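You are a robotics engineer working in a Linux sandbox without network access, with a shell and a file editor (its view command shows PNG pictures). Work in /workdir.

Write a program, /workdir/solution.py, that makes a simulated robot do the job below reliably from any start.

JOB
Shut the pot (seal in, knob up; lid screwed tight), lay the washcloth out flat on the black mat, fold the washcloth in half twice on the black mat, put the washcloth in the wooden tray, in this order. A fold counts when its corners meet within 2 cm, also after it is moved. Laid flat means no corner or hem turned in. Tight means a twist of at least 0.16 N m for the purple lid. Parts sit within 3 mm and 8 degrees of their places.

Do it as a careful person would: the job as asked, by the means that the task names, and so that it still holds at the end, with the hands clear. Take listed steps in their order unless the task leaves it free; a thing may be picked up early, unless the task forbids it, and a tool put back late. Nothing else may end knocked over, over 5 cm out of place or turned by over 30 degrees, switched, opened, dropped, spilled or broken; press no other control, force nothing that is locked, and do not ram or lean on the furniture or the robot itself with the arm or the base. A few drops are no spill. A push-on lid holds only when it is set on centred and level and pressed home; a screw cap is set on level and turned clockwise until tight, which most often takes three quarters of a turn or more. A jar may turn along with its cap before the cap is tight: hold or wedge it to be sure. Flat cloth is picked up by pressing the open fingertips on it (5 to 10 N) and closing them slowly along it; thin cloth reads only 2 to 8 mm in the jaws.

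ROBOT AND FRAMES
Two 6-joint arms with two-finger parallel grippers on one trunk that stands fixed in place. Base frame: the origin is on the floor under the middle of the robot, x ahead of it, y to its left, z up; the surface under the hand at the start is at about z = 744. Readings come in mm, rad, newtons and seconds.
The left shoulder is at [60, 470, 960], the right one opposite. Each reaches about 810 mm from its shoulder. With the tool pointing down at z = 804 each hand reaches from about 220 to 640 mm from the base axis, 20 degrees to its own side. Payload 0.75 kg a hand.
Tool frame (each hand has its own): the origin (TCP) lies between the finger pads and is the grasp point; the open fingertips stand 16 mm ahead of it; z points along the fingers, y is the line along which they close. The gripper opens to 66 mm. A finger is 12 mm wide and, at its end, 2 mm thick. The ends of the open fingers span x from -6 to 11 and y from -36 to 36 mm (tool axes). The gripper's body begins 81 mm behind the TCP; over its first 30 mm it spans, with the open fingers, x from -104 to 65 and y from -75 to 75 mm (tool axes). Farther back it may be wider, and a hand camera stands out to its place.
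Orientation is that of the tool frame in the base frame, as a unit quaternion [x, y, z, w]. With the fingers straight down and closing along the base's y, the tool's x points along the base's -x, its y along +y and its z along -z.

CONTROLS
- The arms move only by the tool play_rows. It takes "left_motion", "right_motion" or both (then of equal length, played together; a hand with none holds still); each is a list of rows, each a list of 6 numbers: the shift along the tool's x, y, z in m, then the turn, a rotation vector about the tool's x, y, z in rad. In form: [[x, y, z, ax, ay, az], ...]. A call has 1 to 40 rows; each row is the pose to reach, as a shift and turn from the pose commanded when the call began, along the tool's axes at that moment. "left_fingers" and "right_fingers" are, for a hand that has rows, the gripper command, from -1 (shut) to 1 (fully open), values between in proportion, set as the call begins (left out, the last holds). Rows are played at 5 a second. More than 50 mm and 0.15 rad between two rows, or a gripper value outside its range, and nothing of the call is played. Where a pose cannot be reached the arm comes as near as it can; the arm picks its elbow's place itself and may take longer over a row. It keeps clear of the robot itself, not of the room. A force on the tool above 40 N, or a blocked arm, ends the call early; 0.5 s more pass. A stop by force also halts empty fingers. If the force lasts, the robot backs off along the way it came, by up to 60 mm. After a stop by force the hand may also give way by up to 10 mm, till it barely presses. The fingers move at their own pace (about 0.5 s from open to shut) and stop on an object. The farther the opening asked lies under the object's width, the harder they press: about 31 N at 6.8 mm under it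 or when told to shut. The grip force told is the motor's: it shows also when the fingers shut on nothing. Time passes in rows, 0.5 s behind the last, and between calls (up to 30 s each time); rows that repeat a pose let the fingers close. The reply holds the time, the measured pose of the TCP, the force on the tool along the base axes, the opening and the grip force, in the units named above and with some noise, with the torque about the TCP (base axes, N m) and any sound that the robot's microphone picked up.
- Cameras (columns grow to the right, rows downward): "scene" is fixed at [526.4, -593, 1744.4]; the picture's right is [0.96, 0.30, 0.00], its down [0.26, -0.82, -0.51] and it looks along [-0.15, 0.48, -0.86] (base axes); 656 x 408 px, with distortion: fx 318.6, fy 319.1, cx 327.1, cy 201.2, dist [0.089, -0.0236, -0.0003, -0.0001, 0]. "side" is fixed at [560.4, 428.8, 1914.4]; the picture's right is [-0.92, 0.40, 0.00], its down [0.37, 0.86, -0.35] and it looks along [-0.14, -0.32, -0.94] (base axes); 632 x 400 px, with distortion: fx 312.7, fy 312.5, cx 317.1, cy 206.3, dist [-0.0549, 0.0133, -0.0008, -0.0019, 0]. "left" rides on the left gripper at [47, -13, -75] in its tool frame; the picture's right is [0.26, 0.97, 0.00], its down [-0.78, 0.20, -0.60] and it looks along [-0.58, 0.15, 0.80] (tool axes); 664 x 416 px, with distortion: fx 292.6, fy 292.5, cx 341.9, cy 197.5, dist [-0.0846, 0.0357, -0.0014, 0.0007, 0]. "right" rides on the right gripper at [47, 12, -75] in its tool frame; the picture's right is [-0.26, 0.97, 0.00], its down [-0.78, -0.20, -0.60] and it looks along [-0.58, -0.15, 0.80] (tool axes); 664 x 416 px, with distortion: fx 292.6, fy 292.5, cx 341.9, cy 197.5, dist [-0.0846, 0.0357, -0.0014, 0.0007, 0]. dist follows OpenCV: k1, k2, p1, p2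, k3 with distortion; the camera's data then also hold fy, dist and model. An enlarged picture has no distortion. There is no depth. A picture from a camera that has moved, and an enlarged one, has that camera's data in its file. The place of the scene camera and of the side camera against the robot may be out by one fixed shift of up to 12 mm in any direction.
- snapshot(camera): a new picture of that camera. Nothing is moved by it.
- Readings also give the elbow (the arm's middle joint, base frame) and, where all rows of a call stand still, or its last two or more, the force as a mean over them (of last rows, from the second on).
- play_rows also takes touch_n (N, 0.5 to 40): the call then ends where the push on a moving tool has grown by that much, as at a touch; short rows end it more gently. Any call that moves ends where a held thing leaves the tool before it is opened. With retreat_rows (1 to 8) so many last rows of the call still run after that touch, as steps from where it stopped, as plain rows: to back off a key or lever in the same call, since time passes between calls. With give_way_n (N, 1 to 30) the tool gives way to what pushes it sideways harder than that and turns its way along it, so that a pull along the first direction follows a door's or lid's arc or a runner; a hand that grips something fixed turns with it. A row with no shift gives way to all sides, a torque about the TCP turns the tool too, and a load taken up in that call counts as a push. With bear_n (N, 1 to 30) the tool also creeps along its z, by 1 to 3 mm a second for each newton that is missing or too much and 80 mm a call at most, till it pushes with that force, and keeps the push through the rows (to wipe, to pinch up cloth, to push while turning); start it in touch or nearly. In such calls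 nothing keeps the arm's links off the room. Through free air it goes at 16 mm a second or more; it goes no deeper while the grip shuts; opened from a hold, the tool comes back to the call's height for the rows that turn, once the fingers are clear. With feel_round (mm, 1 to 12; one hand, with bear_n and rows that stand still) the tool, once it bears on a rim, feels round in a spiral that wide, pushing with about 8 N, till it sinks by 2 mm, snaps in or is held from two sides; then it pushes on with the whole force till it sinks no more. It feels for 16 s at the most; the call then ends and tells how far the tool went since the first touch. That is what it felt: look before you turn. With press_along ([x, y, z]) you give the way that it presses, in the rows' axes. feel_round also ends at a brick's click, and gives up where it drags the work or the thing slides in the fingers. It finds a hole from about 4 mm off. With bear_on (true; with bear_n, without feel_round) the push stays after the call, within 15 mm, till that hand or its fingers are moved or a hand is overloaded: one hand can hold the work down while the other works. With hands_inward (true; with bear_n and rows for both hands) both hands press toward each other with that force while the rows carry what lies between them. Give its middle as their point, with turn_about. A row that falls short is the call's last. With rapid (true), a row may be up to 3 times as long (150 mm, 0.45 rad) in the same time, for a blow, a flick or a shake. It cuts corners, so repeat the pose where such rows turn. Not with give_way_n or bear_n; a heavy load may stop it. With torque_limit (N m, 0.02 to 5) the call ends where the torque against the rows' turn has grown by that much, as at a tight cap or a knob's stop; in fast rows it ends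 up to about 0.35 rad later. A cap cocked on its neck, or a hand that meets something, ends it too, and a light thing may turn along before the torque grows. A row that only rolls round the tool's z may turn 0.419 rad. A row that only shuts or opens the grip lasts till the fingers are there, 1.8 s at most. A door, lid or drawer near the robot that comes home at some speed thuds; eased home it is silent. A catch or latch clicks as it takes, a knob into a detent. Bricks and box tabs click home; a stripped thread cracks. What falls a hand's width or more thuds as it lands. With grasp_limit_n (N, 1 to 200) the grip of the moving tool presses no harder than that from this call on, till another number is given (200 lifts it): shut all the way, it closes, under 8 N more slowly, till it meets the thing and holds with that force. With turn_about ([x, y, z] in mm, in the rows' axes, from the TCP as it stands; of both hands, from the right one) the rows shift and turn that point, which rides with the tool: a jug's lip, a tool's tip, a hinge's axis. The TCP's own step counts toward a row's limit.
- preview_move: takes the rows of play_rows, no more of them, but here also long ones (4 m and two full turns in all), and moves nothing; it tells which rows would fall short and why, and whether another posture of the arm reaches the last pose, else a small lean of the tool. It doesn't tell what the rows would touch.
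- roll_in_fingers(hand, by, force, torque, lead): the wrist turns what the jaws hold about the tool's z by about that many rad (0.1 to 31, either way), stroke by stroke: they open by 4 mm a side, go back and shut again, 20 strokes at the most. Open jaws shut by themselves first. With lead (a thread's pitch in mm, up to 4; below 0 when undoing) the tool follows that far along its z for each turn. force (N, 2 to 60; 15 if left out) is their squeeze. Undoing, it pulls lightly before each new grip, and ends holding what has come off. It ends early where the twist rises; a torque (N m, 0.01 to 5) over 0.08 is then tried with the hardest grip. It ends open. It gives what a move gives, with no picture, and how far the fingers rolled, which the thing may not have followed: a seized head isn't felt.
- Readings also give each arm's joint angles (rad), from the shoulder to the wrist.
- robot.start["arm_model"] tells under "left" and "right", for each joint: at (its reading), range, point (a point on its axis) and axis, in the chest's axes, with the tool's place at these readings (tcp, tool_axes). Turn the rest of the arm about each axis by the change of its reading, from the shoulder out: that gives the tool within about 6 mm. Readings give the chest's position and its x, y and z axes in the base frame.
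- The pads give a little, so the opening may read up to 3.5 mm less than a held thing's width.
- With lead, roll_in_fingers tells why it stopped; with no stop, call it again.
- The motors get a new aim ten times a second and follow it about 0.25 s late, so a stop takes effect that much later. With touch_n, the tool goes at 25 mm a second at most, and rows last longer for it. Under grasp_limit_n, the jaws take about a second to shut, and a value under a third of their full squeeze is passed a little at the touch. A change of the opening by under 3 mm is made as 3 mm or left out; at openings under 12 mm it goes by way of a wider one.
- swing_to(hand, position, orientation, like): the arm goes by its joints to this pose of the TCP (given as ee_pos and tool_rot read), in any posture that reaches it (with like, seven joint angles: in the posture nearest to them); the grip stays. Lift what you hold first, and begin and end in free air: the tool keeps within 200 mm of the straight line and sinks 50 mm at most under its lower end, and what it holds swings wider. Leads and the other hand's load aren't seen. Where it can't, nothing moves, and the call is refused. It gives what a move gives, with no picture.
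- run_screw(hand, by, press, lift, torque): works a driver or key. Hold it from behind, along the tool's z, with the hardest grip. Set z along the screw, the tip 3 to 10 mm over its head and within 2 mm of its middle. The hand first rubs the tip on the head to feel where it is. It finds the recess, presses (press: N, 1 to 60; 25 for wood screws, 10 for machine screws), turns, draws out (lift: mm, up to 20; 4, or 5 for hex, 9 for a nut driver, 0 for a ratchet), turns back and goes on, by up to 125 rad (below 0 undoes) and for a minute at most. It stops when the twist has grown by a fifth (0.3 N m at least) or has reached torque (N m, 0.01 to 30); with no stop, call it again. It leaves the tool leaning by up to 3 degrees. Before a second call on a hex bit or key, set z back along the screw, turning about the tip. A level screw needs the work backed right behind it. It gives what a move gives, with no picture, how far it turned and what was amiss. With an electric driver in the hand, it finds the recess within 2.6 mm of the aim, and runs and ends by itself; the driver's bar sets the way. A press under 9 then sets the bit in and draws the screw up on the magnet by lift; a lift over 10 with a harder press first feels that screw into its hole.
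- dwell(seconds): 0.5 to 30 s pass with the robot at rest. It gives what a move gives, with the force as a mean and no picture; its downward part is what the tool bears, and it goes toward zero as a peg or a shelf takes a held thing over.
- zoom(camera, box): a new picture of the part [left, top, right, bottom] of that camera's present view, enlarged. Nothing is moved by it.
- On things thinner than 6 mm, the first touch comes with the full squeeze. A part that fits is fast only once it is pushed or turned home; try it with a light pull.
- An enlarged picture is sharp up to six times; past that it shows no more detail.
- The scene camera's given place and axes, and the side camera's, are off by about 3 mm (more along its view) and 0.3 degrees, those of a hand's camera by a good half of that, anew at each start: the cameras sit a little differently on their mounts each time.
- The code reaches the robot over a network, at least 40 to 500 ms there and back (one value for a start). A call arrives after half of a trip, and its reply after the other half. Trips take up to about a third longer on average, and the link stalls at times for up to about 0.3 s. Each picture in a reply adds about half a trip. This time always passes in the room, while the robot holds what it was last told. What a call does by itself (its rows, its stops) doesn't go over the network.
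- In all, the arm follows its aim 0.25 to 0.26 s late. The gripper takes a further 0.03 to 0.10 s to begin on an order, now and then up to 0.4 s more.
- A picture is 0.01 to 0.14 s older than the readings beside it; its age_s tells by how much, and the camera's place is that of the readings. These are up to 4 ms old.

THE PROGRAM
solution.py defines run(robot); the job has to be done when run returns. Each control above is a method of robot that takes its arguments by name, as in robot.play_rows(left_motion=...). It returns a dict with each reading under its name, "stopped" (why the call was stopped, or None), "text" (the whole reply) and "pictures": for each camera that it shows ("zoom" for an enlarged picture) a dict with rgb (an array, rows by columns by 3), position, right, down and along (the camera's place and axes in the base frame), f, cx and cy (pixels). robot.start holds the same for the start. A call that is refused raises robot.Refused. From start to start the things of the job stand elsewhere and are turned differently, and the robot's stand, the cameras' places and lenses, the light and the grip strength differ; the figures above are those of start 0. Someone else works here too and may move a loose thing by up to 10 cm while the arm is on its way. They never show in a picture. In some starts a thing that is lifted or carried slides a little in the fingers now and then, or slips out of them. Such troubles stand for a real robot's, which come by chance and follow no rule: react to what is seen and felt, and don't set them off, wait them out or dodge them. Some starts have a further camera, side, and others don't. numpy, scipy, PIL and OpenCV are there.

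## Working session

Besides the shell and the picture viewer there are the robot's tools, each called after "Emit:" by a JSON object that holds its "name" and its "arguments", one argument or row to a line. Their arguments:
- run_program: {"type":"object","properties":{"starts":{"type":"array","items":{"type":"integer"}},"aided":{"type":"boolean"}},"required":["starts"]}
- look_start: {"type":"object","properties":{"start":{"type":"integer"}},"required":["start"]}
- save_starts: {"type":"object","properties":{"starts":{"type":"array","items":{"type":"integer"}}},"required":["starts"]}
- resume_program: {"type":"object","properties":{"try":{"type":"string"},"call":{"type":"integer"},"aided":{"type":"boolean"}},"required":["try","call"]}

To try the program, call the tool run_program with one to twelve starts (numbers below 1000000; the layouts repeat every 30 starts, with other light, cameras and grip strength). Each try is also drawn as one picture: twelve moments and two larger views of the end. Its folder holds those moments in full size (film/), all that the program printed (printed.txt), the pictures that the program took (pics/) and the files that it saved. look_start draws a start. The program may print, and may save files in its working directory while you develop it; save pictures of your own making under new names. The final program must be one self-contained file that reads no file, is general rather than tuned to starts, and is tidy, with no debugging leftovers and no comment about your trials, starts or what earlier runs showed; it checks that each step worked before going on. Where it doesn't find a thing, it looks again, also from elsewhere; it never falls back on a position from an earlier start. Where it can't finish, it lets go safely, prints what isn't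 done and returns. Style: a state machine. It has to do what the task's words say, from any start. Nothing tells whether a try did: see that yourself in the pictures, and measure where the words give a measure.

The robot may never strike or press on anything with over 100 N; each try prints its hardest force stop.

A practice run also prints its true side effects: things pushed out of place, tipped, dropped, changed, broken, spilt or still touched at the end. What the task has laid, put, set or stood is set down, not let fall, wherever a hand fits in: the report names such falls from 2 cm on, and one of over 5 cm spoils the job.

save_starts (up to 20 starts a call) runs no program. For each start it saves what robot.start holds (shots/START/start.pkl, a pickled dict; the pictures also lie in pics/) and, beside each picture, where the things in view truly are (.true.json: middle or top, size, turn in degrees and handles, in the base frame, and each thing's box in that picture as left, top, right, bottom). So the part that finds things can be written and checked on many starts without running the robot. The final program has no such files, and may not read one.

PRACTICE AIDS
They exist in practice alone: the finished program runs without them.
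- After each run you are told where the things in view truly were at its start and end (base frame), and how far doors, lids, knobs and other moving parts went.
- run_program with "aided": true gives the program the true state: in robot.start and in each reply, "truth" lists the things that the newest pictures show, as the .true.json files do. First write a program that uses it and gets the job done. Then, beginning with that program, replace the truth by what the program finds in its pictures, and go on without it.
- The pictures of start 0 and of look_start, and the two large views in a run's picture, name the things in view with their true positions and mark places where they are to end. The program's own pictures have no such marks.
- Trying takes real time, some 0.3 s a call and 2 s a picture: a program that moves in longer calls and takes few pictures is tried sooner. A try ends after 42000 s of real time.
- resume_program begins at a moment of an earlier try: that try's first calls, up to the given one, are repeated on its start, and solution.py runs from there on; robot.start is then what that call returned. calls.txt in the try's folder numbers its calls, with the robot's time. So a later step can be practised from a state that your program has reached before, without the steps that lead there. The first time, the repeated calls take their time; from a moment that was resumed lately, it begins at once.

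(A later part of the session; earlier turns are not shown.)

```bash
cd /workdir && cat src/75_cloth.py
```

```text
class ClothWork:
    """Spreads, folds and stows the cloth."""

    LEFTWARDS = np.pi / 2
    NEARER, RIGHTWARDS = np.array([-1.0, 0.0]), np.array([0.0, -1.0])
    # The hands aim this far beyond the lower half's corner, since the corner that they hold falls short of them.
    OVERLAP = np.array([10.5, 0.0])
    # How far apart the corners of a fold may lie.
    FOLD_TOLERANCE = 20.0

    def __init__(self, rig, mat, pot):
        self.rig, self.mat, self.pot = rig, mat, pot
        self.hands = Hands(rig)
        self.left, self.right = self.hands.both
        self.lead, self.helper = self.hands.both
        self.view = self.sheet = self.hem = self.tail = self.tail_place = self.tray = self.slip = None
        self.hanging, self.misses, self.leeway = 0.0, 0, 0.0
        self.tried = []

    def see(self, cameras, centre, half, z=CLOTH_Z):
        """The cloth round centre, as these cameras show it from where they are."""
        plan = Plan(centre, half, 1.0 if np.max(half) < 160 else 1.5)
        box = at_height(plan.xy[::10, ::10].reshape(-1, 2), z)
        view = ClothView(plan, [self.rig.look_at(camera, box) for camera in cameras], z)
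        log_cloth(self.rig)  # DEV
        return view

    def watch(self, hands, centre, half, z=CLOTH_Z):
        """The cloth round centre, seen from above by these hands and by the scene camera."""
        arms = [hand.arm for hand in hands]
        self.rig.move({arm: [lifted(arm, 860), halfway(arm, lifted(arm, 860), watch_pose(arm, centre)),
                             watch_pose(arm, centre)] for arm in arms},
                      speed=200, rest=2, openings={arm: FULL_OPENING for arm in arms})
        view = self.see([arm.name for arm in arms] + ["scene"], centre, half, z)
        if not view.found:
            raise Trouble("the cloth is not where it was")
        return view

    def locate(self):
        """Where the cloth lies, roughly."""
        park(self.rig)
        scene = self.rig.look("scene")
        self.mat = find_mat(scene) or self.mat
        plan = Plan(self.mat.place([30, 0]), [280, 620], 3)
        view = ClothView(plan, [scene])
        for arm, side in ((self.rig.left, 380), (self.rig.right, -380), (self.rig.left, 0)):
            if not view.found:
                self.rig.move({arm: watch_pose(arm, self.mat.place([0, side]))}, speed=200, rest=2)
                view = ClothView(plan, [self.rig.look(arm.name)])
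        if not view.found:
            raise Trouble("the cloth was not found")
        return view.middle

    def look(self, centre=None, half=260):
        centre = self.locate() if centre is None else centre
        hands = [hand for hand in self.hands.both if hand.arm.side * centre[1] > -200]
        self.view = self.watch(hands, centre, half)
        self.sheet = Sheet(self.view)

    def outside_tray(self, places):
        """How far the farthest of these places lies beyond the edge of the tray's floor."""
        return np.inf if self.tray is None else (np.abs(self.tray.local(places)) - TRAY_HALF).max()

    def floor(self, spot):
        """The height of what the cloth lies on at this spot, over the mat's."""
        if self.outside_tray(spot.place) < 0:
            return TRAY_FLOOR_Z - MAT_Z
        on_mat = any(self.mat.holds(spot.place + depth * spot.inward, -3) for depth in (-8, Hand.SCOOP_DEPTH))
        return 0.0 if on_mat else TABLE_Z - MAT_Z

    def has_room(self, spot):
        """Whether fingers at this spot keep clear of the pot and of the tray's walls."""
        return not -24 < self.outside_tray(spot.place) < TRAY_WALL + 28 and length(spot.place - self.pot[:2]) > 75

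    def look_closely(self, spots, plan, z=CLOTH_Z):
        """Brings each hand over its spot, as plan(hand, spot) tells; returns the spots as they show from there."""
        self.hands.hover({hand: plan(hand, spot) for hand, spot in spots.items()})
        seen = {}
        for hand, spot in spots.items():
            view = self.see([hand.arm.name], spot.place + 20 * spot.inward, 80, z)
            seen[hand] = spot.seen_in(view) if view.found else None
            if seen[hand] is None:
                raise Trouble("from close by the cloth does not look as it did")
            log("  close look", hand.arm.name, spot.place, seen[hand].place - spot.place, "err", corner_error(self.rig, seen[hand].place))  # DEV
        return seen

    def take(self, spots, plan, z=CLOTH_Z, thickness=0.3):
        """Pinches each hand's spot as plan(hand, spot) tells, till the jaws hold this thickness.

        Returns the spots as they showed from close by."""
        spots, empty = dict(spots), list(spots)
        for self.misses in range(3):
            spots.update(self.look_closely({hand: spots[hand] for hand in empty}, plan, z))
            self.hands.pinch({hand: plan(hand, spots[hand]) for hand in empty})
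            empty = [hand for hand in empty if hand.arm.opening <= thickness]
            if not empty:
                self.misses = 0
                return spots
            self.hands.release(empty)
        self.misses = 0
        raise Trouble("the fingers got no hold of the cloth")

    def take_tip(self, hand, corner, way):
        """Scoops a corner by as little as will hold, since a deep scoop may double its tip over."""
        def plan(hand, corner):
            depth = (Hand.TIP_DEPTH, Hand.FULL_DEPTH, Hand.FULL_DEPTH + 7)[self.misses]
            return hand.plan_scoop(corner.tip, self.floor(corner), (way,), depth)

        return self.take({hand: corner}, plan)[hand]

    def edges(self):
        """Places to pick the cloth up by. Best is a hem beside a corner: it then hangs with one corner lowest."""
        view, choices = self.view, []
        for corner in view.true_corners:
            for way, run in zip((1, -1), corner.hems):
                if run >= 54:
                    distance = min(run - 12, 78)
                    edge = Edge(corner.view, corner.index + way * distance // 2)
                    choices.append((400 + 50 * corner.score + distance, edge))
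        for index in range(0, len(view.outline), 8):
            beside = view.along(index, np.arange(-24, 25, 4))
            if view.clear[index] and all(length(corner.place - beside[6]) > 50 for corner in view.corners):
                choices.append((length(beside[6] - view.middle) - 12 * fit_line(beside)[2], Edge(view, index)))
        return [edge for _, edge in sorted(choices, key=lambda choice: -choice[0])
                if self.has_room(edge) and all(length(edge.place - place) > 25 for place in self.tried[-3:])]

    def pick_up(self):
        """Takes the cloth by an edge, with the hand that leans least for it, and lifts it clear."""
        def plan(hand, edge):
            return hand.plan_scoop(edge, self.floor(edge), depth=Hand.FULL_DEPTH + 4 * self.misses)

        for edge in self.edges():
            pinches = {hand: plan(hand, edge) for hand in self.hands.both}
            leans = {hand: length(pinch.stance[4:]) for hand, pinch in pinches.items() if pinch is not None}
            if leans:
                break
        else:
            raise Trouble("the cloth is out of reach")
        self.tried.append(edge.place)
        self.lead, self.helper = self.hands.both[::1 if min(leans, key=leans.get) is self.left else -1]
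        park(self.rig, [self.helper.arm])
        self.take({self.lead: edge}, plan)
        self.hands.carry([self.hands.raised([self.lead], 60),
                          {self.lead: stance(self.view.middle, 400, self.lead.stance[3])}], 180)

    def trail(self):
        """Lets the cloth hang and drags it over the mat, so that its lowest corner trails flat before the other hand.

        Returns whether it hung long enough to be stretched between that corner and the hand."""
        hand, eye, side = self.lead, self.helper.arm, self.lead.arm.side
        x, y = self.mat.centre
        place = np.array([x - 110, y / 2 + side * 60])
        self.hands.carry([{hand: stance(place, 450, hand.arm.azimuth(place))}], 180)
        viewpoint = aim_pose(eye, eye.shoulder + [230, side * 40, -10], hand.place - 260 * UP)
        self.rig.move({eye: viewpoint}, speed=200, rest=2)
        self.hanging = hanging = hanging_length(self.rig.look(eye.name), hand.place)
        log("HANG", hand.arm.name, self.hanging, hang_truth(self.rig, hand.place))  # DEV
        if hanging < 120:
            raise Trouble("the cloth does not hang from the hand")
        park(self.rig, [eye])
        self.tail_place = np.array([np.clip(x - 140, 350, 420), np.clip(-side * 60, y - 110, y + 110)])
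        way = heading(side * np.arcsin(min((170 + side * (y - self.tail_place[1])) / 360, 0.7)))

        def dragged(distance, z):
            return {hand: stance(self.tail_place + distance * way, z, hand.stance[3])}

        self.hands.carry([dragged(-130, hanging + 30)], 180, rest=3)
        self.hands.carry([dragged(10, hanging - 45), dragged(hanging - 50, 90), dragged(hanging - 10, 20)])
        return hanging > 285

    def stretch(self):
        """Takes the trailing corner too and drags the cloth sideways on, so that a neighbouring corner trails."""
        head, hands = self.lead.place[:2], self.hands
        view = self.watch([self.helper], 0.8 * self.tail_place + 0.2 * head, 190)
        farthest = np.linalg.norm(view.outline - head, axis=1).max()
        ends = [corner for corner in view.likely_corners(unit(self.tail_place - head))
                if length(corner.place - head) > farthest - 20]
        if not ends:
            raise Trouble("no corner trails")
        self.tail = self.take_tip(self.helper, ends[0], self.lead.arm.side)
        span = self.left.stance[:2] - self.right.stance[:2]
        width, turned = max(length(span), self.hanging - 20), self.LEFTWARDS - bearing(span)
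        yaws = {self.lead: self.lead.stance[3] + turned, self.helper: self.helper.stance[3]}
        x, y = np.clip(self.mat.centre[0] - 220, 265, 330), self.mat.centre[1] - 5

        def dragged(distance, z):
            return {hand: stance([x + distance, y + hand.arm.side * width / 2], z, yaw) for hand, yaw in yaws.items()}

        hands.carry([hands.raised(yaws, 180), dragged(0, 280)], rest=4)
        hands.carry([dragged(120, 185), dragged(300, 70), dragged(340, 20)])
        hands.release([self.lead])

    def take_neighbour(self):
        """Takes the corner that now trails; the stripes tell which hem joins it to the one that is held."""
        held, side = self.helper.place[:2], self.lead.arm.side
        view = self.watch([self.lead], held + [-170, side * 150], 200)
        corners = [corner for corner in view.likely_corners(self.NEARER) if 190 < length(corner.place - held) < 310
                   and (corner.legs @ unit(held - corner.place)).max() > 0.75]
        if not corners:
            raise Trouble("no second corner trails")
        corner = min(corners, key=lambda c: c.place[0] - 60 * c.score + 20 * isinstance(c, SheetCorner))
        corner = self.take_tip(self.lead, corner, -side)
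        leg = corner.leg_along(held - corner.place)
        tail_leg = self.tail.striped if leg == corner.striped else 1 - self.tail.striped
        self.hem = Hem({self.lead: corner, self.helper: self.tail},
                       {self.lead: corner.legs[leg], self.helper: self.tail.legs[tail_leg]})

    def take_hem(self, likeliest):
        """Takes the hem of a nearly open cloth that is likeliest to mend it, or else the opposite one.

        Returns False if none is within reach."""
        def way(hand, corner):
            return corner.leg_along(hand.arm.side * (b.place - a.place))

        def plan(hand, corner):
            spot = corner.beside(way(hand, corner))
            turn_of_hand = -np.sign(across(hand.arm.side * (b.place - a.place)) @ corner.inward)
            lean_apart = max(CLOTH_SIDE - 8 - length(a.place - b.place), 0.0) / 160
            depth = Hand.SCOOP_DEPTH + 3 * self.misses
            return hand.plan_scoop(spot, self.floor(spot), (turn_of_hand,), depth, pitch=lean_apart)

        def cost(pair):
            (left_x, left_y), (right_x, right_y) = (corner.place for corner in pair)
            doubtful = sum(corner.score < TRUE_CORNER for corner in pair)
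            return nearness * (left_x + right_x) + 0.02 * (right_y - left_y) + 3 * doubtful

        sheet = self.sheet
        square = sheet.measures(CLOTH_SIDE, CLOTH_SIDE, 25, 20, 25)
        far_hem_fine = square and max(sheet.bluntness[sheet.far_left], sheet.bluntness[sheet.far_right]) < TURNED_TIP
        nearness = 0.02 if far_hem_fine == likeliest else -0.02
        corners = sheet.corners if square else self.view.true_corners
        pairs = [(a, b) for a in corners for b in corners
                 if 235 < length(a.place - b.place) < CLOTH_SIDE + 20 and a.place[1] > b.place[1] - 80]
        for a, b in sorted(pairs, key=cost):
            if plan(self.left, a) is not None and plan(self.right, b) is not None:
                taken = self.take({self.left: a, self.right: b}, plan)
                self.hem = Hem(taken, {hand: corner.legs[way(hand, corner)] for hand, corner in taken.items()})
                return True
        return False

    @property
    def flat_place(self):
        """Where the middle of the open cloth is to lie: on the mat, and within both hands' reach."""
        return np.maximum(self.mat.centre - 45, [470, 0])

    def lay(self):
        """Lets the cloth hang by its hem and draws it flat over the mat, towards the robot."""
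        hem, (x, y) = self.hem, self.flat_place
        near = x - CLOTH_SIDE / 2 + Hand.SCOOP_DEPTH
        far = min(near + 370, 735, self.left.arm.walls[0] - 60)

        def at(x, z, flips=Hem.HANGING):
            return hem.stances(np.array([x, y]), z, self.LEFTWARDS, flips)

        self.hands.carry([self.hands.raised(self.hands.both, 120), at(x, 310), at(far, 320)], rest=5)
        show_hands(self.rig, "hem", 200)  # DEV
        self.hands.carry([at(far - 10, 280), at(far - 80, 235), at(near + 50, 55, hem.trailing()),
                          at(near, 8, hem.trailing())], 130)
        self.hands.lay_corners(self.hands.both, self.NEARER, 5)
        self.look(self.flat_place, 210)

    def smooth(self, corner, other):
        """Strokes the hem out to this corner, while the second hand holds it down near the other one."""
        hand, holder = self.hands.both[::1 if corner.place[1] > other.place[1] else -1]
        outward = unit(corner.place - other.place)
        inward = across(outward) * np.sign(across(outward) @ corner.inward)
        stroke = hand.plan_stroke(corner.place + 8 * inward - 65 * outward, 1.5, 77 * outward, 3.0)
        hold = holder.plan_stroke(other.place + 25 * inward + 45 * outward, 1.5, -0.1 * outward, 9.0)
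        self.hands.stroke({hand: stroke, holder: hold})

    def groom(self):
        """Strokes a spread cloth flat: unrolls tips that are turned in, smooths the hems and draws out their slack."""
        sheet, hands = self.sheet, self.hands
        for corners in ((sheet.far_left, sheet.far_right), (sheet.near_left, sheet.near_right)):
            unrolled = {hand: hand.plan_stroke(corner.place + 17 * corner.inward, 3.0, 22 * corner.inward, 4.0)
                        for hand, corner in zip(hands.both, corners) if sheet.bluntness[corner] > TURNED_TIP}
            if unrolled:
                hands.stroke(unrolled)
            slack = CLOTH_SIDE - length(corners[0].place - corners[1].place)
            for corner, other in (corners, corners[::-1]):
                if sheet.bluntness[corner] > RAISED_TIP or slack > (6 if corner.place[0] < sheet.middle[0] else 16):
                    self.smooth(corner, other)
        tugs = {}
        for hand, near, far in zip(hands.both, (sheet.near_left, sheet.near_right), (sheet.far_left, sheet.far_right)):
            slack, way = CLOTH_SIDE - length(near.place - far.place), unit(near.place - far.place)
            if slack > 10:
                tugs[hand] = hand.plan_stroke(near.place + 16 * near.inward - 5 * way, 1.5, (slack + 4) * way, 3.0)
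        if tugs:
            hands.stroke(tugs)
        self.look(self.flat_place, 210)

    @property
    def lies_spread(self):
        """Whether the cloth lies open on the mat, square to the robot and within both hands' reach."""
        sheet = self.sheet
        return (sheet.measures(CLOTH_SIDE, CLOTH_SIDE, 36, 15, 20) and sheet.share > 0.9 and abs(sheet.turn) < 0.3
                and self.lies_on_mat and length(sheet.middle - self.flat_place) < 75)

    def lies_flat(self, groomed, lays):
        """Whether no corner or hem is turned in.

        Tips that still stand up after grooming are creased, and so are waves that outlast several lays."""
        sheet, waves = self.sheet, np.clip(lays - 2, 0, 5)
        share, slack, bluntness = (0.955 - 0.006 * waves, 18 + waves, TURNED_TIP) if groomed else (0.97, 11, RAISED_TIP)
        return (self.lies_spread and sheet.share > share and sheet.sides.min() > CLOTH_SIDE - slack
                and max(sheet.bluntness.values()) < bluntness)

    @property
    def lies_on_mat(self):
        return all(self.mat.holds(place, -3) for place in self.sheet.places)

    @property
    def lies_halved(self):
        sheet, leeway = self.sheet, self.leeway
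        bluntness = max(sheet.bluntness[sheet.far_left], sheet.bluntness[sheet.far_right])
        return (sheet.measures(CLOTH_SIDE / 2, CLOTH_SIDE, 13 + leeway, 10 + leeway, 12 + leeway)
                and abs(sheet.turn) < 0.3 and bluntness < TURNED_TIP + leeway)

    @property
    def lies_quartered(self):
        """Whether it is a neat square. Where one half falls short of the other, the side with the four hems grows."""
        leeway = self.leeway
        return self.sheet.measures(CLOTH_SIDE / 2, CLOTH_SIDE / 2, np.array([15, 30, 15, 17]) + 3 * leeway,
                                   np.array([20, 12, 13, 13]) + leeway, np.array([14, 20, 14, 14]) + leeway)

    def lay_fold(self, end, way):
        """Lifts the ridge that both hands hold, so that the halves hang together, and draws them along way to end."""
        hands, run = self.hands, 195
        span = self.left.stance[:2] - self.right.stance[:2]
        turned = wrap(bearing(way) - np.pi / 2 - bearing(span), np.pi)
        half = length(span) / 2 * heading(bearing(span) + turned)
        first = {hand: hand.stance for hand in hands.both}

        def at(back, z):
            return {hand: stance(end - back * way + hand.arm.side * half, z, start[3] + turned, start[4:])
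                    for hand, start in first.items()}

        hands.carry([hands.raised(first, 60), hands.raised(first, 175), at(run, 175)], 120, rest=4)
        show_hands(self.rig, "hang", 130); rel(self.rig, "hang")  # DEV
        hands.carry([at(run - 10, 135), at(run - 60, 98), at(45, 42), at(0, 14)], 100, rest=2)
        hands.release(hands.both)

    def fold_once(self):
        """Pinches up the middle of both side hems and lays the fold towards the robot."""
        sheet = self.sheet
        rel(self.rig, "flat")  # DEV
        spots = {self.left: Spot.between(sheet.far_left, sheet.near_left),
                 self.right: Spot.between(sheet.near_right, sheet.far_right)}
        self.take({hand: Spot(spot.place + 2.5 * self.NEARER, spot.inward) for hand, spot in spots.items()},
                  Hand.plan_ridge)
        end = np.array([max(self.mat.centre[0] - 185, 330), self.mat.centre[1] - 55])
        self.lay_fold(end, self.NEARER)
        self.look(end - 60 * self.NEARER, [140, 210])
        rel(self.rig, "fold1")  # DEV
        if fail_once("fold1"): raise Trouble("test")  # DEV
        if not (self.lies_halved and self.lies_on_mat):
            raise Trouble("the first fold is not neat")

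    def stagger(self):
        """Slides the strip's upper layer a little to the right: it will have the longer way round the second fold."""
        sheet, hand = self.sheet, self.right
        along = unit(sheet.far_right.place - sheet.far_left.place)
        place = sheet.far_left.place + 90 * along - 25 * across(along)
        self.hands.stroke({hand: hand.plan_stroke(place, 3.0, 14 * along, 3.0)})
        self.rig.move({hand.arm: hand.arm.pose.shifted(np.array([-60, -140, 40]))})
        rel(self.rig, "staggered")  # DEV

    def take_end(self):
        """Takes the strip's left end by both corners; returns where its open corner lay."""
        far, near, z = self.left, self.right, CLOTH_Z + CLOTH_THICKNESS

        def plan(hand, corner):
            if hand is far:
                return hand.plan_scoop(corner.beside(corner.leg_along(self.NEARER)), 0.0, (1,))
            spot = corner.beside(corner.leg_along(self.RIGHTWARDS), 16 + 6 * self.misses)
            return hand.plan_scoop(spot, 0.0, (1,), 16 + 2 * self.misses, 1.3)

        open_corner = self.look_closely({far: self.sheet.far_left}, plan, z)[far].place
        self.rig.move({far.arm: within_reach(far.arm, far.arm.pose.shifted(np.array([35, 45, 20])))})
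        closed_corner = self.take({near: self.sheet.near_left}, plan, z)[near].place
        span = open_corner - closed_corner
        self.hands.slip_under(far, near, Rectangle(closed_corner, bearing(span)), length(span))
        return Rectangle(open_corner, bearing(span))

    def fold_twice(self):
        """Lets the strip hang by its left end, trails its tail over the mat, and brings that end back on top of it.

        The strip is turned a little on the way, so that the new fold comes to face the tray."""
        hands, far, near = self.hands, self.left, self.right
        rel(self.rig, "start")  # DEV
        self.stagger()
        start = self.take_end()
        rel(self.rig, "pinched")  # DEV
        first = {hand: hand.stance for hand in hands.both}

        def at(end, back, z, lean=0.45, out=0.0):
            """The held end, this far back from where end has its open corner."""
            rises = {far: 0.0, near: np.interp(z, [60, 160], [0, -12])}
            leans = {far: np.array([0.0, -lean]), near: np.array([0.3, 0.45])}
            return {hand: stance(end.place(start.local(held[:2]) + [out, -back]), z + rises[hand],
                                 held[3] + end.yaw - start.yaw, leans[hand] @ end.axes) for hand, held in first.items()}

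        x, y = self.mat.centre - 105
        folded = Rectangle([max(x, 400), max(y, -20, (x - 475) / 2)], 0.25)
        tail, notch = Rectangle(folded.place([CLOTH_SIDE / 4, CLOTH_SIDE / 4]), folded.yaw), 0.0
        hands.carry([at(start, 30, 130), at(tail, -105, 305)], 130, rest=5)
        rel(self.rig, "hang"); show_hands(self.rig, "hang", 130)  # DEV
        hands.carry([at(tail, -95, 272), at(tail, -25, 228), at(tail, 150, 160)], 110, rest=2)
        hands.carry([at(tail, 130, 138), at(tail, 85, 108, out=10)], 100, rest=2)
        rel(self.rig, "tail")  # DEV
        glimpse = self.find_tail(tail, 75)
        tail, notch = glimpse or (tail, notch)
        for back, z in ((75, 98), (52, 82)):
            hands.carry([at(tail, back, z, out=18)], 80, rest=2)
            dump('own', np.hstack([self.rig.look(n).rgb for n in (LEFT, RIGHT)]))  # DEV
            seen = self.find_tail(tail, 75 if glimpse is None else 35)
            if seen is not None:
                tail, notch = seen
                break
        if notch > self.FOLD_TOLERANCE + self.leeway:
            raise Trouble("the corners of the strip's tail do not meet")
        tail = Rectangle(tail.place(self.OVERLAP), tail.yaw)
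        hands.carry([at(tail, 45, 62), at(tail, 15, 31, 0.65), at(tail, 0, 18, 0.8)], 80, rest=2)
        rel(self.rig, "placed")  # DEV
        hands.release([near], 20)
        hands.slip_out(far, tail.axes[1])
        self.look(tail.place([-CLOTH_SIDE / 4, -CLOTH_SIDE / 4]), 150)
        rel(self.rig, "fold2"); corner_shots(self, (LEFT, RIGHT), CLOTH_Z + 4)  # DEV
        if fail_once("fold2"): raise Trouble("test")  # DEV
        if not (self.lies_quartered and self.lies_on_mat):
            raise Trouble("the second fold is not neat")

    def find_tail(self, tail, within):
        """The open corner of the strip's tail, midway between the tips of its layers, and how far these lie apart.

        The left hand looks from under the end that it holds; None if no corner shows within this distance of tail."""
        view = self.see([LEFT], tail.place([-15, -15]), 110, CLOTH_Z + CLOTH_THICKNESS)
        outward = unit(tail.axes.sum(axis=0))
        corners = [corner for corner in view.corners
                   if length(corner.place - tail.centre) < within and corner.inward @ outward < -0.75]
        if not corners:
            log("TAIL not seen")  # DEV
            return None
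        rough = max(corners, key=lambda corner: corner.place @ outward)
        hem, edge = (fit_line(view.along(rough.index, run))[1] for run in (np.arange(18, 44, 2), -np.arange(18, 70, 2)))
        yaw = tail.yaw + np.clip(wrap(bearing(across(edge) - 0.5 * hem) - tail.yaw), -0.15, 0.15)
        near = view.along(rough.index, np.arange(-36, 37, 2))
        outer, inner = (near[np.argmax(near @ heading(yaw + slant))] for slant in (0.3, np.pi / 2 - 0.3))
        log("TAIL off plan", tail.local((outer + inner) / 2), "turn", np.degrees(wrap(np.array([bearing(across(edge)), bearing(-hem)]) - tail.yaw)), "notch", inner - outer, "at", (outer + inner) / 2)  # DEV
        return Rectangle((outer + inner) / 2, yaw), length(outer - inner)

    def find_tray(self):
        pictures = [self.rig.look("scene")]
        if self.right.pinch is None:
            arm = self.rig.right
            self.rig.move({arm: watch_pose(arm, self.mat.place([20, -380]))}, speed=200, rest=2)
            pictures.append(self.rig.look(arm.name))
        return find_tray(pictures, self.mat)

    def follow_tray(self):
        tray = self.find_tray()
        if tray is not None and length(tray.centre - self.tray.centre) > 20:
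            self.tray = tray

    def take_fold(self):
        """Scoops the middle of the second fold. The left hand draws the top layer taut, so that the fold stands up."""
        def plan(hand, spot):
            pinch = hand.plan_scoop(spot, 0.0, (-1,), 16 + 3 * self.misses, 2, margin=9)
            if pinch is not None:
                pinch.press, pinch.follow = 3.5, 9.0
            return pinch

        spot = Spot.between(self.sheet.near_right, self.sheet.far_right)
        corner = Rectangle(self.sheet.far_left.place, bearing(spot.inward) - self.LEFTWARDS)
        landing = stance(corner.place([-60, -35]), 5.0, corner.yaw, [0.2, -0.55] @ corner.axes)
        try:
            self.hands.land({self.left: Pinch(landing, 0.0, spot.inward, 14 * spot.inward, 3.0)})
            rel(self.rig, "pulled"); log("  pull", (self.left.arm.pose.p + self.left.arm.pose.R @ lowest_nip(0.2) - MAT_Z * UP - landing[:3]), self.left.arm.force)  # DEV
            return self.take({self.right: spot}, plan, CLOTH_Z + 3, 2.3)[self.right]
        finally:
            self.hands.lift([self.left])
            park(self.rig, [self.rig.left])

    def stow(self):
        """Takes the cloth by its second fold and draws it, low, over the rim and into the tray."""
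        hand, hands = self.right, self.hands
        self.tray = self.find_tray()
        if self.tray is None:
            raise Trouble("the tray was not found")
        spot = self.take_fold()
        rel(self.rig, "clamped")  # DEV
        first = hand.stance

        def at(back, z):
            along = np.clip(self.tray.local(first[:2])[0], -45, 45)
            return {hand: stance(self.tray.place([along, back + 3 - CLOTH_SIDE / 4]), z, self.tray.yaw)}

        hands.carry([{hand: first + np.r_[-out * spot.inward, z, 0, 0, 0]} for out, z in ((5, 15), (40, 42))], 80)
        self.follow_tray()
        hands.carry([at(205, 66), at(130, 66)], 90)
        self.follow_tray()
        hands.carry([at(90, 56), at(35, 35), at(0, 12)], 90, rest=2)
        rel(self.rig, "in tray")  # DEV
        hands.release([hand], 24)

    def look_into_tray(self):
        """Sees how the cloth lies in the tray, and by how much its top layer's tip has slid off the others'."""
        self.view = self.watch([self.right], self.tray.centre, 190, TRAY_FLOOR_Z + 4)
        self.sheet = sheet = Sheet(self.view)
        rel(self.rig, "stowed"); corner_shots(self, (RIGHT,), TRAY_FLOOR_Z + 6)  # DEV
        view = self.see([RIGHT], sheet.middle, 125, TRAY_FLOOR_Z + 6)
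        self.tray = self.find_tray() or self.tray
        if not view.found or self.outside_tray(sheet.places) > 8:
            raise Trouble("the cloth does not lie within the tray")
        yaw = bearing(sheet.near_left.place - sheet.near_right.place) - self.LEFTWARDS
        corner = Rectangle(view.outline[np.argmax(view.outline @ heading(yaw + 1.15))], yaw)
        self.slip = -corner.local(view.top_tip(corner))
        log("SLIP", self.slip, "yaw", np.degrees(yaw))  # DEV
```

```bash
cd /workdir && cat src/70_hand.py src/90_main.py
```

```text
def stance(nip, z, yaw, lean=(0.0, 0.0)):
    """Where a hand's nip is, over the mat; which way its camera looks; which way and how far its fingers lean."""
    return np.r_[nip[:2], z, yaw, lean]


def stance_pose(at, nip):
    axes = tool_axes(at[3], length(at[4:]), bearing(at[4:]))
    return Pose(at[:3] + MAT_Z * UP - axes @ nip, axes)


class Pinch:
    """A planned pinch. A scoop has one fingertip on the cloth and the other beside its edge, which it slips under."""

    def __init__(self, landing, opening, inward, draw=(0.0, 0.0), press=6.0):
        """The hand presses on its fingertips and draws them along; while they shut, it moves inwards by follow."""
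        self.stance, self.opening, self.inward, self.press, self.follow = landing, opening, inward, press, 0.0
        self.draw = at_height(draw, 0.0)
        self.nip = lowest_nip(landing[4:] @ heading(landing[3]))

    @property
    def pose(self):
        return stance_pose(self.stance, self.nip)


class Hand:
    """An arm that pinches and carries cloth, led by stances."""

    # The inner fingertip lands this far inside the hem: any deeper, and the hem is pinched double and stays creased.
    SCOOP_DEPTH, SCOOP_MARGIN, SCOOP_DRAW = 19.0, 6.5, 7.0
    TIP_DEPTH, FULL_DEPTH = 16.0, 24.5
    # Between fingertips any closer together, the cloth is too stiff to buckle.
    RIDGE_OPENING = 44.0

    def __init__(self, arm):
        self.arm = arm
        self.stance = None
        self.pinch = None
        self.nip = lowest_nip(0.0)

    @property
    def place(self):
        pose = self.arm.pose
        return pose.p + pose.R @ self.nip

    @property
    def holds(self):
        return self.pinch is not None and self.arm.opening > 0.15

    def pose(self, at):
        """The stance's pose, turned back, leaning out or back and at last drawn in as reach demands."""
        azimuth = self.arm.azimuth(at)
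        at, outward = np.r_[at[:3], np.clip(at[3], azimuth - 2.65, azimuth + 2.65), at[4:]], heading(azimuth)
        for drawn in np.arange(0, 200, 8):
            for lean in sorted(np.arange(-0.6, 1.55 - at[4:] @ outward, 0.03), key=abs):
                pose = stance_pose(at + np.r_[-drawn * outward, 0, 0, lean * outward], self.nip)
                if self.arm.reaches(pose, self.arm.STRETCH - 5):
                    return pose
        raise Trouble(f"the {self.arm.name} hand cannot carry the cloth there")

    def level_stance(self, place, z, yaws, freedom, pitch=0.0, roll=np.zeros(2)):
        """The stance with both fingertips level at place but for roll, near this pitch and one of these yaws.

        None if it is out of reach."""
        choices = []
        for yaw in yaws:
            yaw = self.arm.azimuth(place) + wrap(yaw - self.arm.azimuth(place))
            for change in np.arange(-freedom, freedom + 0.01, 0.1):
                for tilt in sorted(np.arange(-0.6, 0.9, 0.05), key=lambda tilt: abs(tilt - pitch - 0.01)):
                    side = across(heading(yaw + change))
                    choice = stance(place, z, yaw + change, tilt * heading(yaw + change) + (roll @ side) * side)
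                    if self.arm.reaches(stance_pose(choice, lowest_nip(tilt)).shifted(-8 * UP), self.arm.STRETCH + 15):
                        cost = tilt ** 2 + 2 * change ** 2 + 0.02 * abs(yaw - self.arm.azimuth(place))
                        choices.append((cost, len(choices), choice))
                        break
        return min(choices)[2] if choices else None

    def plan_scoop(self, spot, floor, ways=(-1, 1), depth=SCOOP_DEPTH, layers=1, pitch=0.0, margin=SCOOP_MARGIN):
        """Shuts across this spot of the cloth's outline, with the outer fingertip rolled down to the floor.

        On a fold the inner fingertip is kept where it landed, or it would drag the top layer along."""
        opening, inward, thickness = depth + margin, spot.inward, layers * CLOTH_THICKNESS
        middle = spot.place + (depth - opening / 2) * inward
        yaws = [bearing(inward) + way * np.pi / 2 for way in ways]
        landing = self.level_stance(middle, floor + 0.5 + thickness / 2, yaws, 0.4, pitch, thickness / opening * inward)
        if landing is None:
            return None
        inner = across(heading(landing[3]))
        inner *= np.sign(inner @ inward)
        return Pinch(landing, opening, inward, (self.SCOOP_DRAW if layers <= 1 else opening / 2) * inner)

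    def plan_ridge(self, spot):
        """Shuts along the rim, just inside this spot, so that the cloth rises in a ridge."""
        landing = self.level_stance(spot.place + 12 * spot.inward, CLOTH_THICKNESS, [bearing(spot.inward)], 0.1)
        return None if landing is None else Pinch(landing, self.RIDGE_OPENING, spot.inward)

    def plan_stroke(self, place, z, draw, press):
        """Presses the nearly shut fingertips on the cloth and draws them along, broadside on."""
        landing = self.level_stance(place, z, [bearing(draw) + way * np.pi / 2 for way in (-1, 1)], 0.4)
        return None if landing is None else Pinch(landing, 0.0, -unit(draw), draw, press)


class Hem:
    """A hem that both hands hold by its scooped corners.

    Its axis is the bearing from the right hand to the left. A hand's flip tells how far the cloth has swung
    over under it: SAME_FACE as it was scooped, HANGING, or TURNED_OVER."""

    SAME_FACE, HANGING, TURNED_OVER = -1.0, 0.0, 1.0

    def __init__(self, corners, ways):
        """ways: for each hand, which way this hem ran from its corner when that was scooped."""
        self.width = CLOTH_SIDE
        self.sides, self.yaws, self.twists = {}, {}, {}
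        for hand, way in ways.items():
            corner, pinch = corners[hand], hand.pinch
            side = self.sides[hand] = np.sign(across(way) @ corner.inward)
            self.width -= max((pinch.stance[:2] - corner.place) @ way, 8.0)
            self.yaws[hand] = pinch.stance[3] - bearing(pinch.inward) + side * np.pi / 2
            self.twists[hand] = side * np.clip(np.arcsin(np.clip(way @ pinch.inward, -1, 1)), 0.0, 1.1)

    def stances(self, middle, z, axis, flips=HANGING):
        found = {}
        for hand, twist in self.twists.items():
            hanging = wrap(self.yaws[hand] + axis + (hand.arm.side + 1) * np.pi / 2)
            flip = flips[hand] if isinstance(flips, dict) else flips
            found[hand] = stance(middle + hand.arm.side * self.width / 2 * heading(axis), z, hanging + flip * twist)
        return found

    def trailing(self):
        """The flips with which the cloth lies to the right of the axis."""
        return {hand: self.SAME_FACE if side == hand.arm.side else self.TURNED_OVER
                for hand, side in self.sides.items()}


class Hands:
    """What both hands do with cloth."""

    GRIP, LOOSE = 30.0, 26.0

    def __init__(self, rig):
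        self.rig = rig
        self.left, self.right = self.both = Hand(rig.left), Hand(rig.right)

    def hover(self, pinches):
        """Brings each open hand over the place of its pinch, a little back so that its camera sees that."""
        if None in pinches.values():
            raise Trouble("the cloth is out of reach")
        paths = {}
        for hand, pinch in pinches.items():
            back = at_height(-20 * heading(pinch.stance[3]), 10.0) - 62 * pinch.pose.R[:, 2]
            above = within_reach(hand.arm, pinch.pose.shifted(back))
            paths[hand.arm] = [halfway(hand.arm, hand.arm.pose, above), above]
        if self.rig.move(paths, openings={arm: FULL_OPENING for arm in paths}, rest=2):
            raise Trouble("the hand did not get to the cloth")

    def land(self, pinches):
        """Presses the open fingertips down for each hand's pinch, all at once."""
        if None in pinches.values():
            raise Trouble("the cloth is out of reach")
        approach, landing = {}, {}
        for hand, pinch in pinches.items():
            arm, goal = hand.arm, pinch.pose
            pressed = arm.pushing(goal, -pinch.press * UP)
            above = goal.shifted(10 * UP - 22 * goal.R[:, 2])
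            approach[arm] = [halfway(arm, arm.pose, above), above] + [arm.pushing(goal, pull * UP) for pull in (12, 5)]
            landing[arm] = [arm.pushing(goal, 2 * UP), goal, pressed, pressed.shifted(pinch.draw)]
        if (self.rig.move(approach, openings={hand.arm: pinch.opening for hand, pinch in pinches.items()}, rest=1)
                or self.rig.move(landing, speed=30, rest=1, touching=True)):
            raise Trouble("the hand did not get to the cloth")

    def stroke(self, strokes):
        """Lands the fingertips, draws them along and lifts them; strokes that are out of reach are left out."""
        if None in strokes.values():
            return
        self.hover(strokes)
        self.land(strokes)
        for hand, s in strokes.items(): log("  stroked", hand.arm.name, s.stance[:3], "by", hand.place - MAT_Z * UP - s.stance[:3], hand.arm.force)  # DEV
        self.lift(strokes)

    def lift(self, hands):
        self.rig.move({hand.arm: within_reach(hand.arm, hand.arm.pose.shifted(40 * UP)) for hand in hands}, speed=80)

    def pinch(self, pinches):
        """Lands the fingertips and shuts them."""
        self.land(pinches)
        for hand, pinch in pinches.items():
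            hand.pinch, hand.nip = pinch, pinch.nip
            log("  landed", hand.arm.name, pinch.stance[:3], "off", hand.place - pinch.stance[:3] - MAT_Z * UP, "yaw", np.degrees(pinch.stance[3]), "lean", np.degrees(pinch.stance[4:]), "roll", np.degrees(hand.arm.pose.R[:2, 2] @ pinch.inward), hand.arm.force)  # DEV
        if any(pinch.follow for pinch in pinches.values()):
            goals = {hand.arm: hand.arm.aim.shifted(at_height(pinch.follow * pinch.inward, 0.0))
                     for hand, pinch in pinches.items()}
            self.rig.move(goals, speed=30, rest=3, touching=True,
                          openings=dict.fromkeys(goals, 0), grasp_limit_n=self.GRIP)
        else:
            self.rig.shut([hand.arm for hand in pinches], self.GRIP)
        for hand, pinch in pinches.items():
            hand.stance = np.r_[hand.place - MAT_Z * UP, pinch.stance[3:]]
            log("  shut", hand.arm.name, hand.arm.opening, "moved", hand.stance[:3] - pinch.stance[:3], "roll", np.degrees(hand.arm.pose.R[:2, 2] @ pinch.inward), hand.arm.force)  # DEV
        peek(self.rig, [hand.arm for hand in pinches])  # DEV

    def carry(self, stops, speed=150.0, rest=1):
        """Leads the hands, in step, through the stops; each stop gives their stances."""
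        hands = list(stops[0])
        goals = {hand.arm: [] for hand in hands}
        for stop in stops:
            changes = np.array([stop[hand] - hand.stance for hand in hands])
            steps = int(max(np.abs(changes[:, :3]).max() / 60, np.abs(changes[:, 3:]).max() / 0.4)) + 1
            for hand in hands:
                goals[hand.arm] += [hand.pose(s) for s in np.linspace(hand.stance, stop[hand], steps + 1)[1:]]
                hand.stance = stop[hand]
        stopped = self.rig.move(goals, speed=speed, rest=rest, openings=dict.fromkeys(goals, 0), grasp_limit_n=200)
        for hand in hands: log("  carried", hand.arm.name, hand.arm.opening, hand.place - MAT_Z * UP, "off", hand.place - hand.stance[:3] - MAT_Z * UP, "yaw", np.degrees(hand.stance[3]), "tilt", np.degrees(tilt_of(hand.arm.pose.R)))  # DEV
        if stopped or not all(hand.holds for hand in hands):
            raise Trouble("the cloth slipped or the hand was stopped")

    def raised(self, hands, z):
        return {hand: np.r_[hand.stance[:2], z, hand.stance[3:]] for hand in hands}

    def release(self, hands, opening=32.0):
        """Opens the fingers and lifts them off the cloth; then opens them wide, so that no fold stays wedged."""
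        arms = [hand.arm for hand in hands]
        self.rig.still(arms, 2, {arm: opening for arm in arms})
        for hand in hands:
            hand.pinch = None
        for rise, width in ((16, opening), (45, FULL_OPENING)):
            self.rig.move({arm: within_reach(arm, arm.pose.shifted(rise * UP)) for arm in arms},
                          speed=80, openings=dict.fromkeys(arms, width))

    def lay_corners(self, hands, outward, z):
        """Lets the scooped corners go and brushes each over at this height, across the fingers and outwards."""
        self.rig.still([hand.arm for hand in hands], 2, {hand.arm: self.LOOSE for hand in hands})
        paths = {}
        for hand in hands:
            hand.pinch = None
            way = across(heading(hand.stance[3]))
            way *= np.sign(way @ outward)
            low = z + abs(hand.arm.pose.R[2, 1]) * self.LOOSE / 2
            paths[hand.arm] = [hand.pose(np.r_[hand.stance[:2] + distance * way, height, hand.stance[3:]])
                               for distance, height in ((4, low), (20, low), (24, low + 60))]
        self.rig.move(paths, speed=70)

    def slip_under(self, hand, holder, end, width):
        """Takes both layers at the open corner of a folded end, whose other corner the holder has scooped.

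        A fingertip only rides over a lower layer that lies flat. So the holder raises the hem, and the leaning hand
        puts one finger under it and follows it to the corner. end has its origin at the holder's corner."""
        arm, roll, wide, entry, last = hand.arm, 0.55, 52.0, 55.0, width - 25

        def under(along, depth=12.0, z=2.0, opening=wide):
            """The lower fingertip is this deep under the hem."""
            return stance(end.place([along, -depth - opening / 2 * np.cos(roll)]),
                          z + (opening / 2 + 2) * np.sin(roll), end.yaw, -roll * end.axes[1])

        hand.nip = lowest_nip(0.0)
        self.carry([{holder: stance(holder.stance, 62, holder.stance[3], [0.3, 0.75] @ end.axes)}], 80)
        holder.stance = self.raised([holder], 20)[holder]
        way_in = [hand.pose(at) for at in (under(last, -60, 55), under(entry + 10, -35, 12), under(entry, -8))]
        to_corner = {arm: hand.pose(under(last)), holder.arm: holder.pose(holder.stance)}
        if (self.rig.move({arm: way_in}, speed=120, rest=1, openings={arm: wide})
                or self.rig.move({arm: hand.pose(under(entry))}, speed=40, rest=1)
                or self.rig.move(to_corner, speed=50, rest=1)):
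            raise Trouble("the finger did not get under the cloth")
        for opening in (wide * 2 / 3, wide / 3):
            hand.stance = under(last, opening=opening)
            self.rig.move({arm: hand.pose(hand.stance)}, openings={arm: opening}, rest=1)
        self.rig.shut([arm], self.GRIP)
        hand.pinch = Pinch(hand.stance, wide, -end.axes[1])
        log("  shut", arm.name, arm.opening, "off", hand.place - MAT_Z * UP - hand.stance[:3])  # DEV
        peek(self.rig, [arm])  # DEV

    def slip_out(self, hand, outward):
        """Opens the leaning hand a little and draws its lower finger out from under the hem."""
        self.rig.still([hand.arm], 2, {hand.arm: 14})
        hand.pinch = None
        self.rig.move({hand.arm: [hand.pose(hand.stance + np.r_[distance * outward, rise, 0, 0, 0])
                                  for distance, rise in ((25, 4), (35, 60))]}, speed=70)

    def set_down(self, mat):
        """Brings whatever is still held over the mat, lowers it there and lets go."""
        empty = [hand for hand in self.both if hand.pinch is not None and not hand.holds]
        if empty:
            self.release(empty)
            park(self.rig, [hand.arm for hand in empty])
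        hands = [hand for hand in self.both if hand.holds]
        if any(hand.place[2] > MAT_Z + 45 for hand in hands):
            middle = np.mean([hand.place[:2] for hand in hands], axis=0)
            shift = mat.place(np.clip(mat.local(middle), [-90, -110], [0, 110])) - middle
            paths = {}
            for hand in hands:
                arm, place = hand.arm, hand.place - MAT_Z * UP
                yaw = arm.azimuth(place) + arm.roll(arm.pose)
                paths[arm] = [hand.pose(stance(place[:2] + shift, z, yaw)) for z in (max(place[2], 45), 25)]
            self.rig.move(paths, speed=120)
        if hands:
            self.release(hands)


class Job:
    """The state machine. Each state does one step, checks it and returns the next state."""

    STEPS = ("shut the pot", "lay the washcloth flat", "fold the washcloth twice", "put the washcloth in the tray")
    # For each state: how often it may be entered, and the state to go on with after trouble in it.
    STATES = {
        "survey": (3, "survey"),
        "look_into_pot": (14, "look_into_pot"),
        "insert_seal": (5, "look_into_pot"),
        "press_seal": (10, "look_into_pot"),
        "centre_seal": (4, "look_into_pot"),
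        "set_lid_on": (5, "set_lid_on"),
        "turn_lid": (10, "turn_lid"),
        "find_cloth": (20, "find_cloth"),
        "judge_cloth": (60, "find_cloth"),
        "groom": (20, "find_cloth"),
        "trail": (16, "find_cloth"),
        "stretch": (12, "find_cloth"),
        "lay": (12, "find_cloth"),
        "fold_once": (6, "find_cloth"),
        "fold_twice": (6, "find_cloth"),
        "stow": (6, "find_cloth"),
        "look_into_tray": (6, "find_cloth"),
    }

    def __init__(self, robot):
        self.rig = Rig(robot)
        self.pot = self.cloth = None
        self.entered = dict.fromkeys(self.STATES, 0)
        self.steps_done = 0
        self.seal_is_out = True
        self.lid_turned = 0.0
        self.mends = self.grooms = 0

    def run(self, state="survey"):
        while state is not None and self.entered[state] < self.STATES[state][0]:
            enter_state(self, state)  # DEV
            self.entered[state] += 1
            try:
                state = getattr(self, state)()
            except SETBACKS as trouble:
                print(f"{state}: {trouble}")
                note_trouble(self, state, trouble)  # DEV
                self.let_go()
                state = self.STATES[state][1]
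        self.let_go(withdraw=True)
        left = self.STEPS[self.steps_done:]
        print("Not done: " + "; ".join(left) if left else "Done.")

    def let_go(self, withdraw=False):
        """Sets down what the hands hold, and with withdraw takes them clear of the table."""
        try:
            if self.cloth is not None:
                self.cloth.hands.set_down(self.cloth.mat)
            elif self.pot is not None:
                self.pot.put_back()
            if withdraw:
                park(self.rig)
        except SETBACKS as trouble:
            print(f"letting go: {trouble}")

    def survey(self):
        rig = self.rig
        mat = find_mat(rig.first["scene"])
        if mat is None:
            park(rig)
            mat = find_mat(rig.look("scene"))
        if mat is None:
            raise Trouble("the mat was not found")
        note_mat(rig, mat)  # DEV
        if not calibrate_arms(rig, mat):
            raise Trouble("the hands' cameras do not agree on the mat")
        park(rig)
        walls = table_ends([rig.first["scene"], rig.look("scene")], mat) + [5, 22]
        log("walls", walls - mat.centre)  # DEV
        for arm in rig.arms:
            arm.walls = walls
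        self.pot = PotWork(rig, mat)
        if PARAMS.get("skip_pot"): return skip_pot(self)  # DEV
        return "look_into_pot"

    def look_into_pot(self):
        return "insert_seal" if self.pot.find_open_pot() or self.seal_is_out else "press_seal"

    def insert_seal(self):
        self.seal_is_out = False
        self.pot.insert_seal()
        return "look_into_pot"

    def press_seal(self):
        """A seal that is not home is pressed again crosswise, and if that does not help it is centred anew."""
        presses = self.entered["press_seal"]
        depth = self.pot.press_seal(presses - 1)
        self.seal_is_out = depth > 7.5
        if not self.seal_is_out and depth > 2.5:
            return "set_lid_on"
        if self.seal_is_out or presses % 3:
            raise Trouble("the seal is not home")
        return "centre_seal"

    def centre_seal(self):
        self.pot.find_open_pot()
        self.pot.centre_seal(self.entered["centre_seal"])
        return "look_into_pot"

    def set_lid_on(self):
        self.pot.find_pot(POT)
        self.pot.set_lid_on()
        return "turn_lid"

    def turn_lid(self):
        turned, resisted = self.pot.turn_lid()
        self.lid_turned += turned
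        if not resisted or self.lid_turned < 1.5 * np.pi:
            return "turn_lid"
        self.steps_done = 1
        self.cloth = ClothWork(self.rig, self.pot.mat, self.pot.hover(CAPPED_POT, self.pot.pot))
        return "find_cloth"

    def find_cloth(self):
        self.steps_done = 1
        self.cloth.look()
        return "judge_cloth"

    def judge_cloth(self):
        """Picks the least that will get the cloth flat: stroking it, laying it again by a hem, or starting afresh."""
        cloth = self.cloth
        if cloth.lies_flat(self.grooms > 0, self.entered["lay"]):
            self.steps_done = 2
            return "fold_once"
        if cloth.lies_spread and self.grooms < 2:
            return "groom"
        self.mends += 1
        if self.mends <= 2 and cloth.sheet.share > 0.45 and cloth.take_hem(likeliest=self.mends == 1):
            return "lay"
        return "trail"

    def groom(self):
        self.grooms += 1
        self.cloth.groom()
        return "judge_cloth"

    def trail(self):
        self.mends = 0
        self.cloth.pick_up()
        if self.cloth.trail():
            return "stretch"
        self.let_go()
        return "find_cloth"

    def stretch(self):
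        self.cloth.stretch()
        self.cloth.take_neighbour()
        return "lay"

    def lay(self):
        self.grooms = 0
        self.cloth.lay()
        return "judge_cloth"

    def fold_once(self):
        """Every folding leaves creases, so a later one is judged a little less strictly."""
        self.mends = 0
        self.cloth.leeway = 1.5 * max(self.entered["fold_once"] - 2, 0)
        self.cloth.fold_once()
        return "fold_twice"

    def fold_twice(self):
        self.cloth.fold_twice()
        self.steps_done = 3
        return "stow"

    def stow(self):
        self.cloth.stow()
        return "look_into_tray"

    def look_into_tray(self):
        cloth = self.cloth
        cloth.look_into_tray()
        if fail_once("stow"): raise Trouble("test")  # DEV
        if not cloth.lies_quartered or length(cloth.slip) > cloth.FOLD_TOLERANCE + cloth.leeway:
            raise Trouble("the folds have come apart")
        self.steps_done = 4
        return None


def run(robot):
    return dev_run(robot)  # DEV
    Job(robot).run()
```

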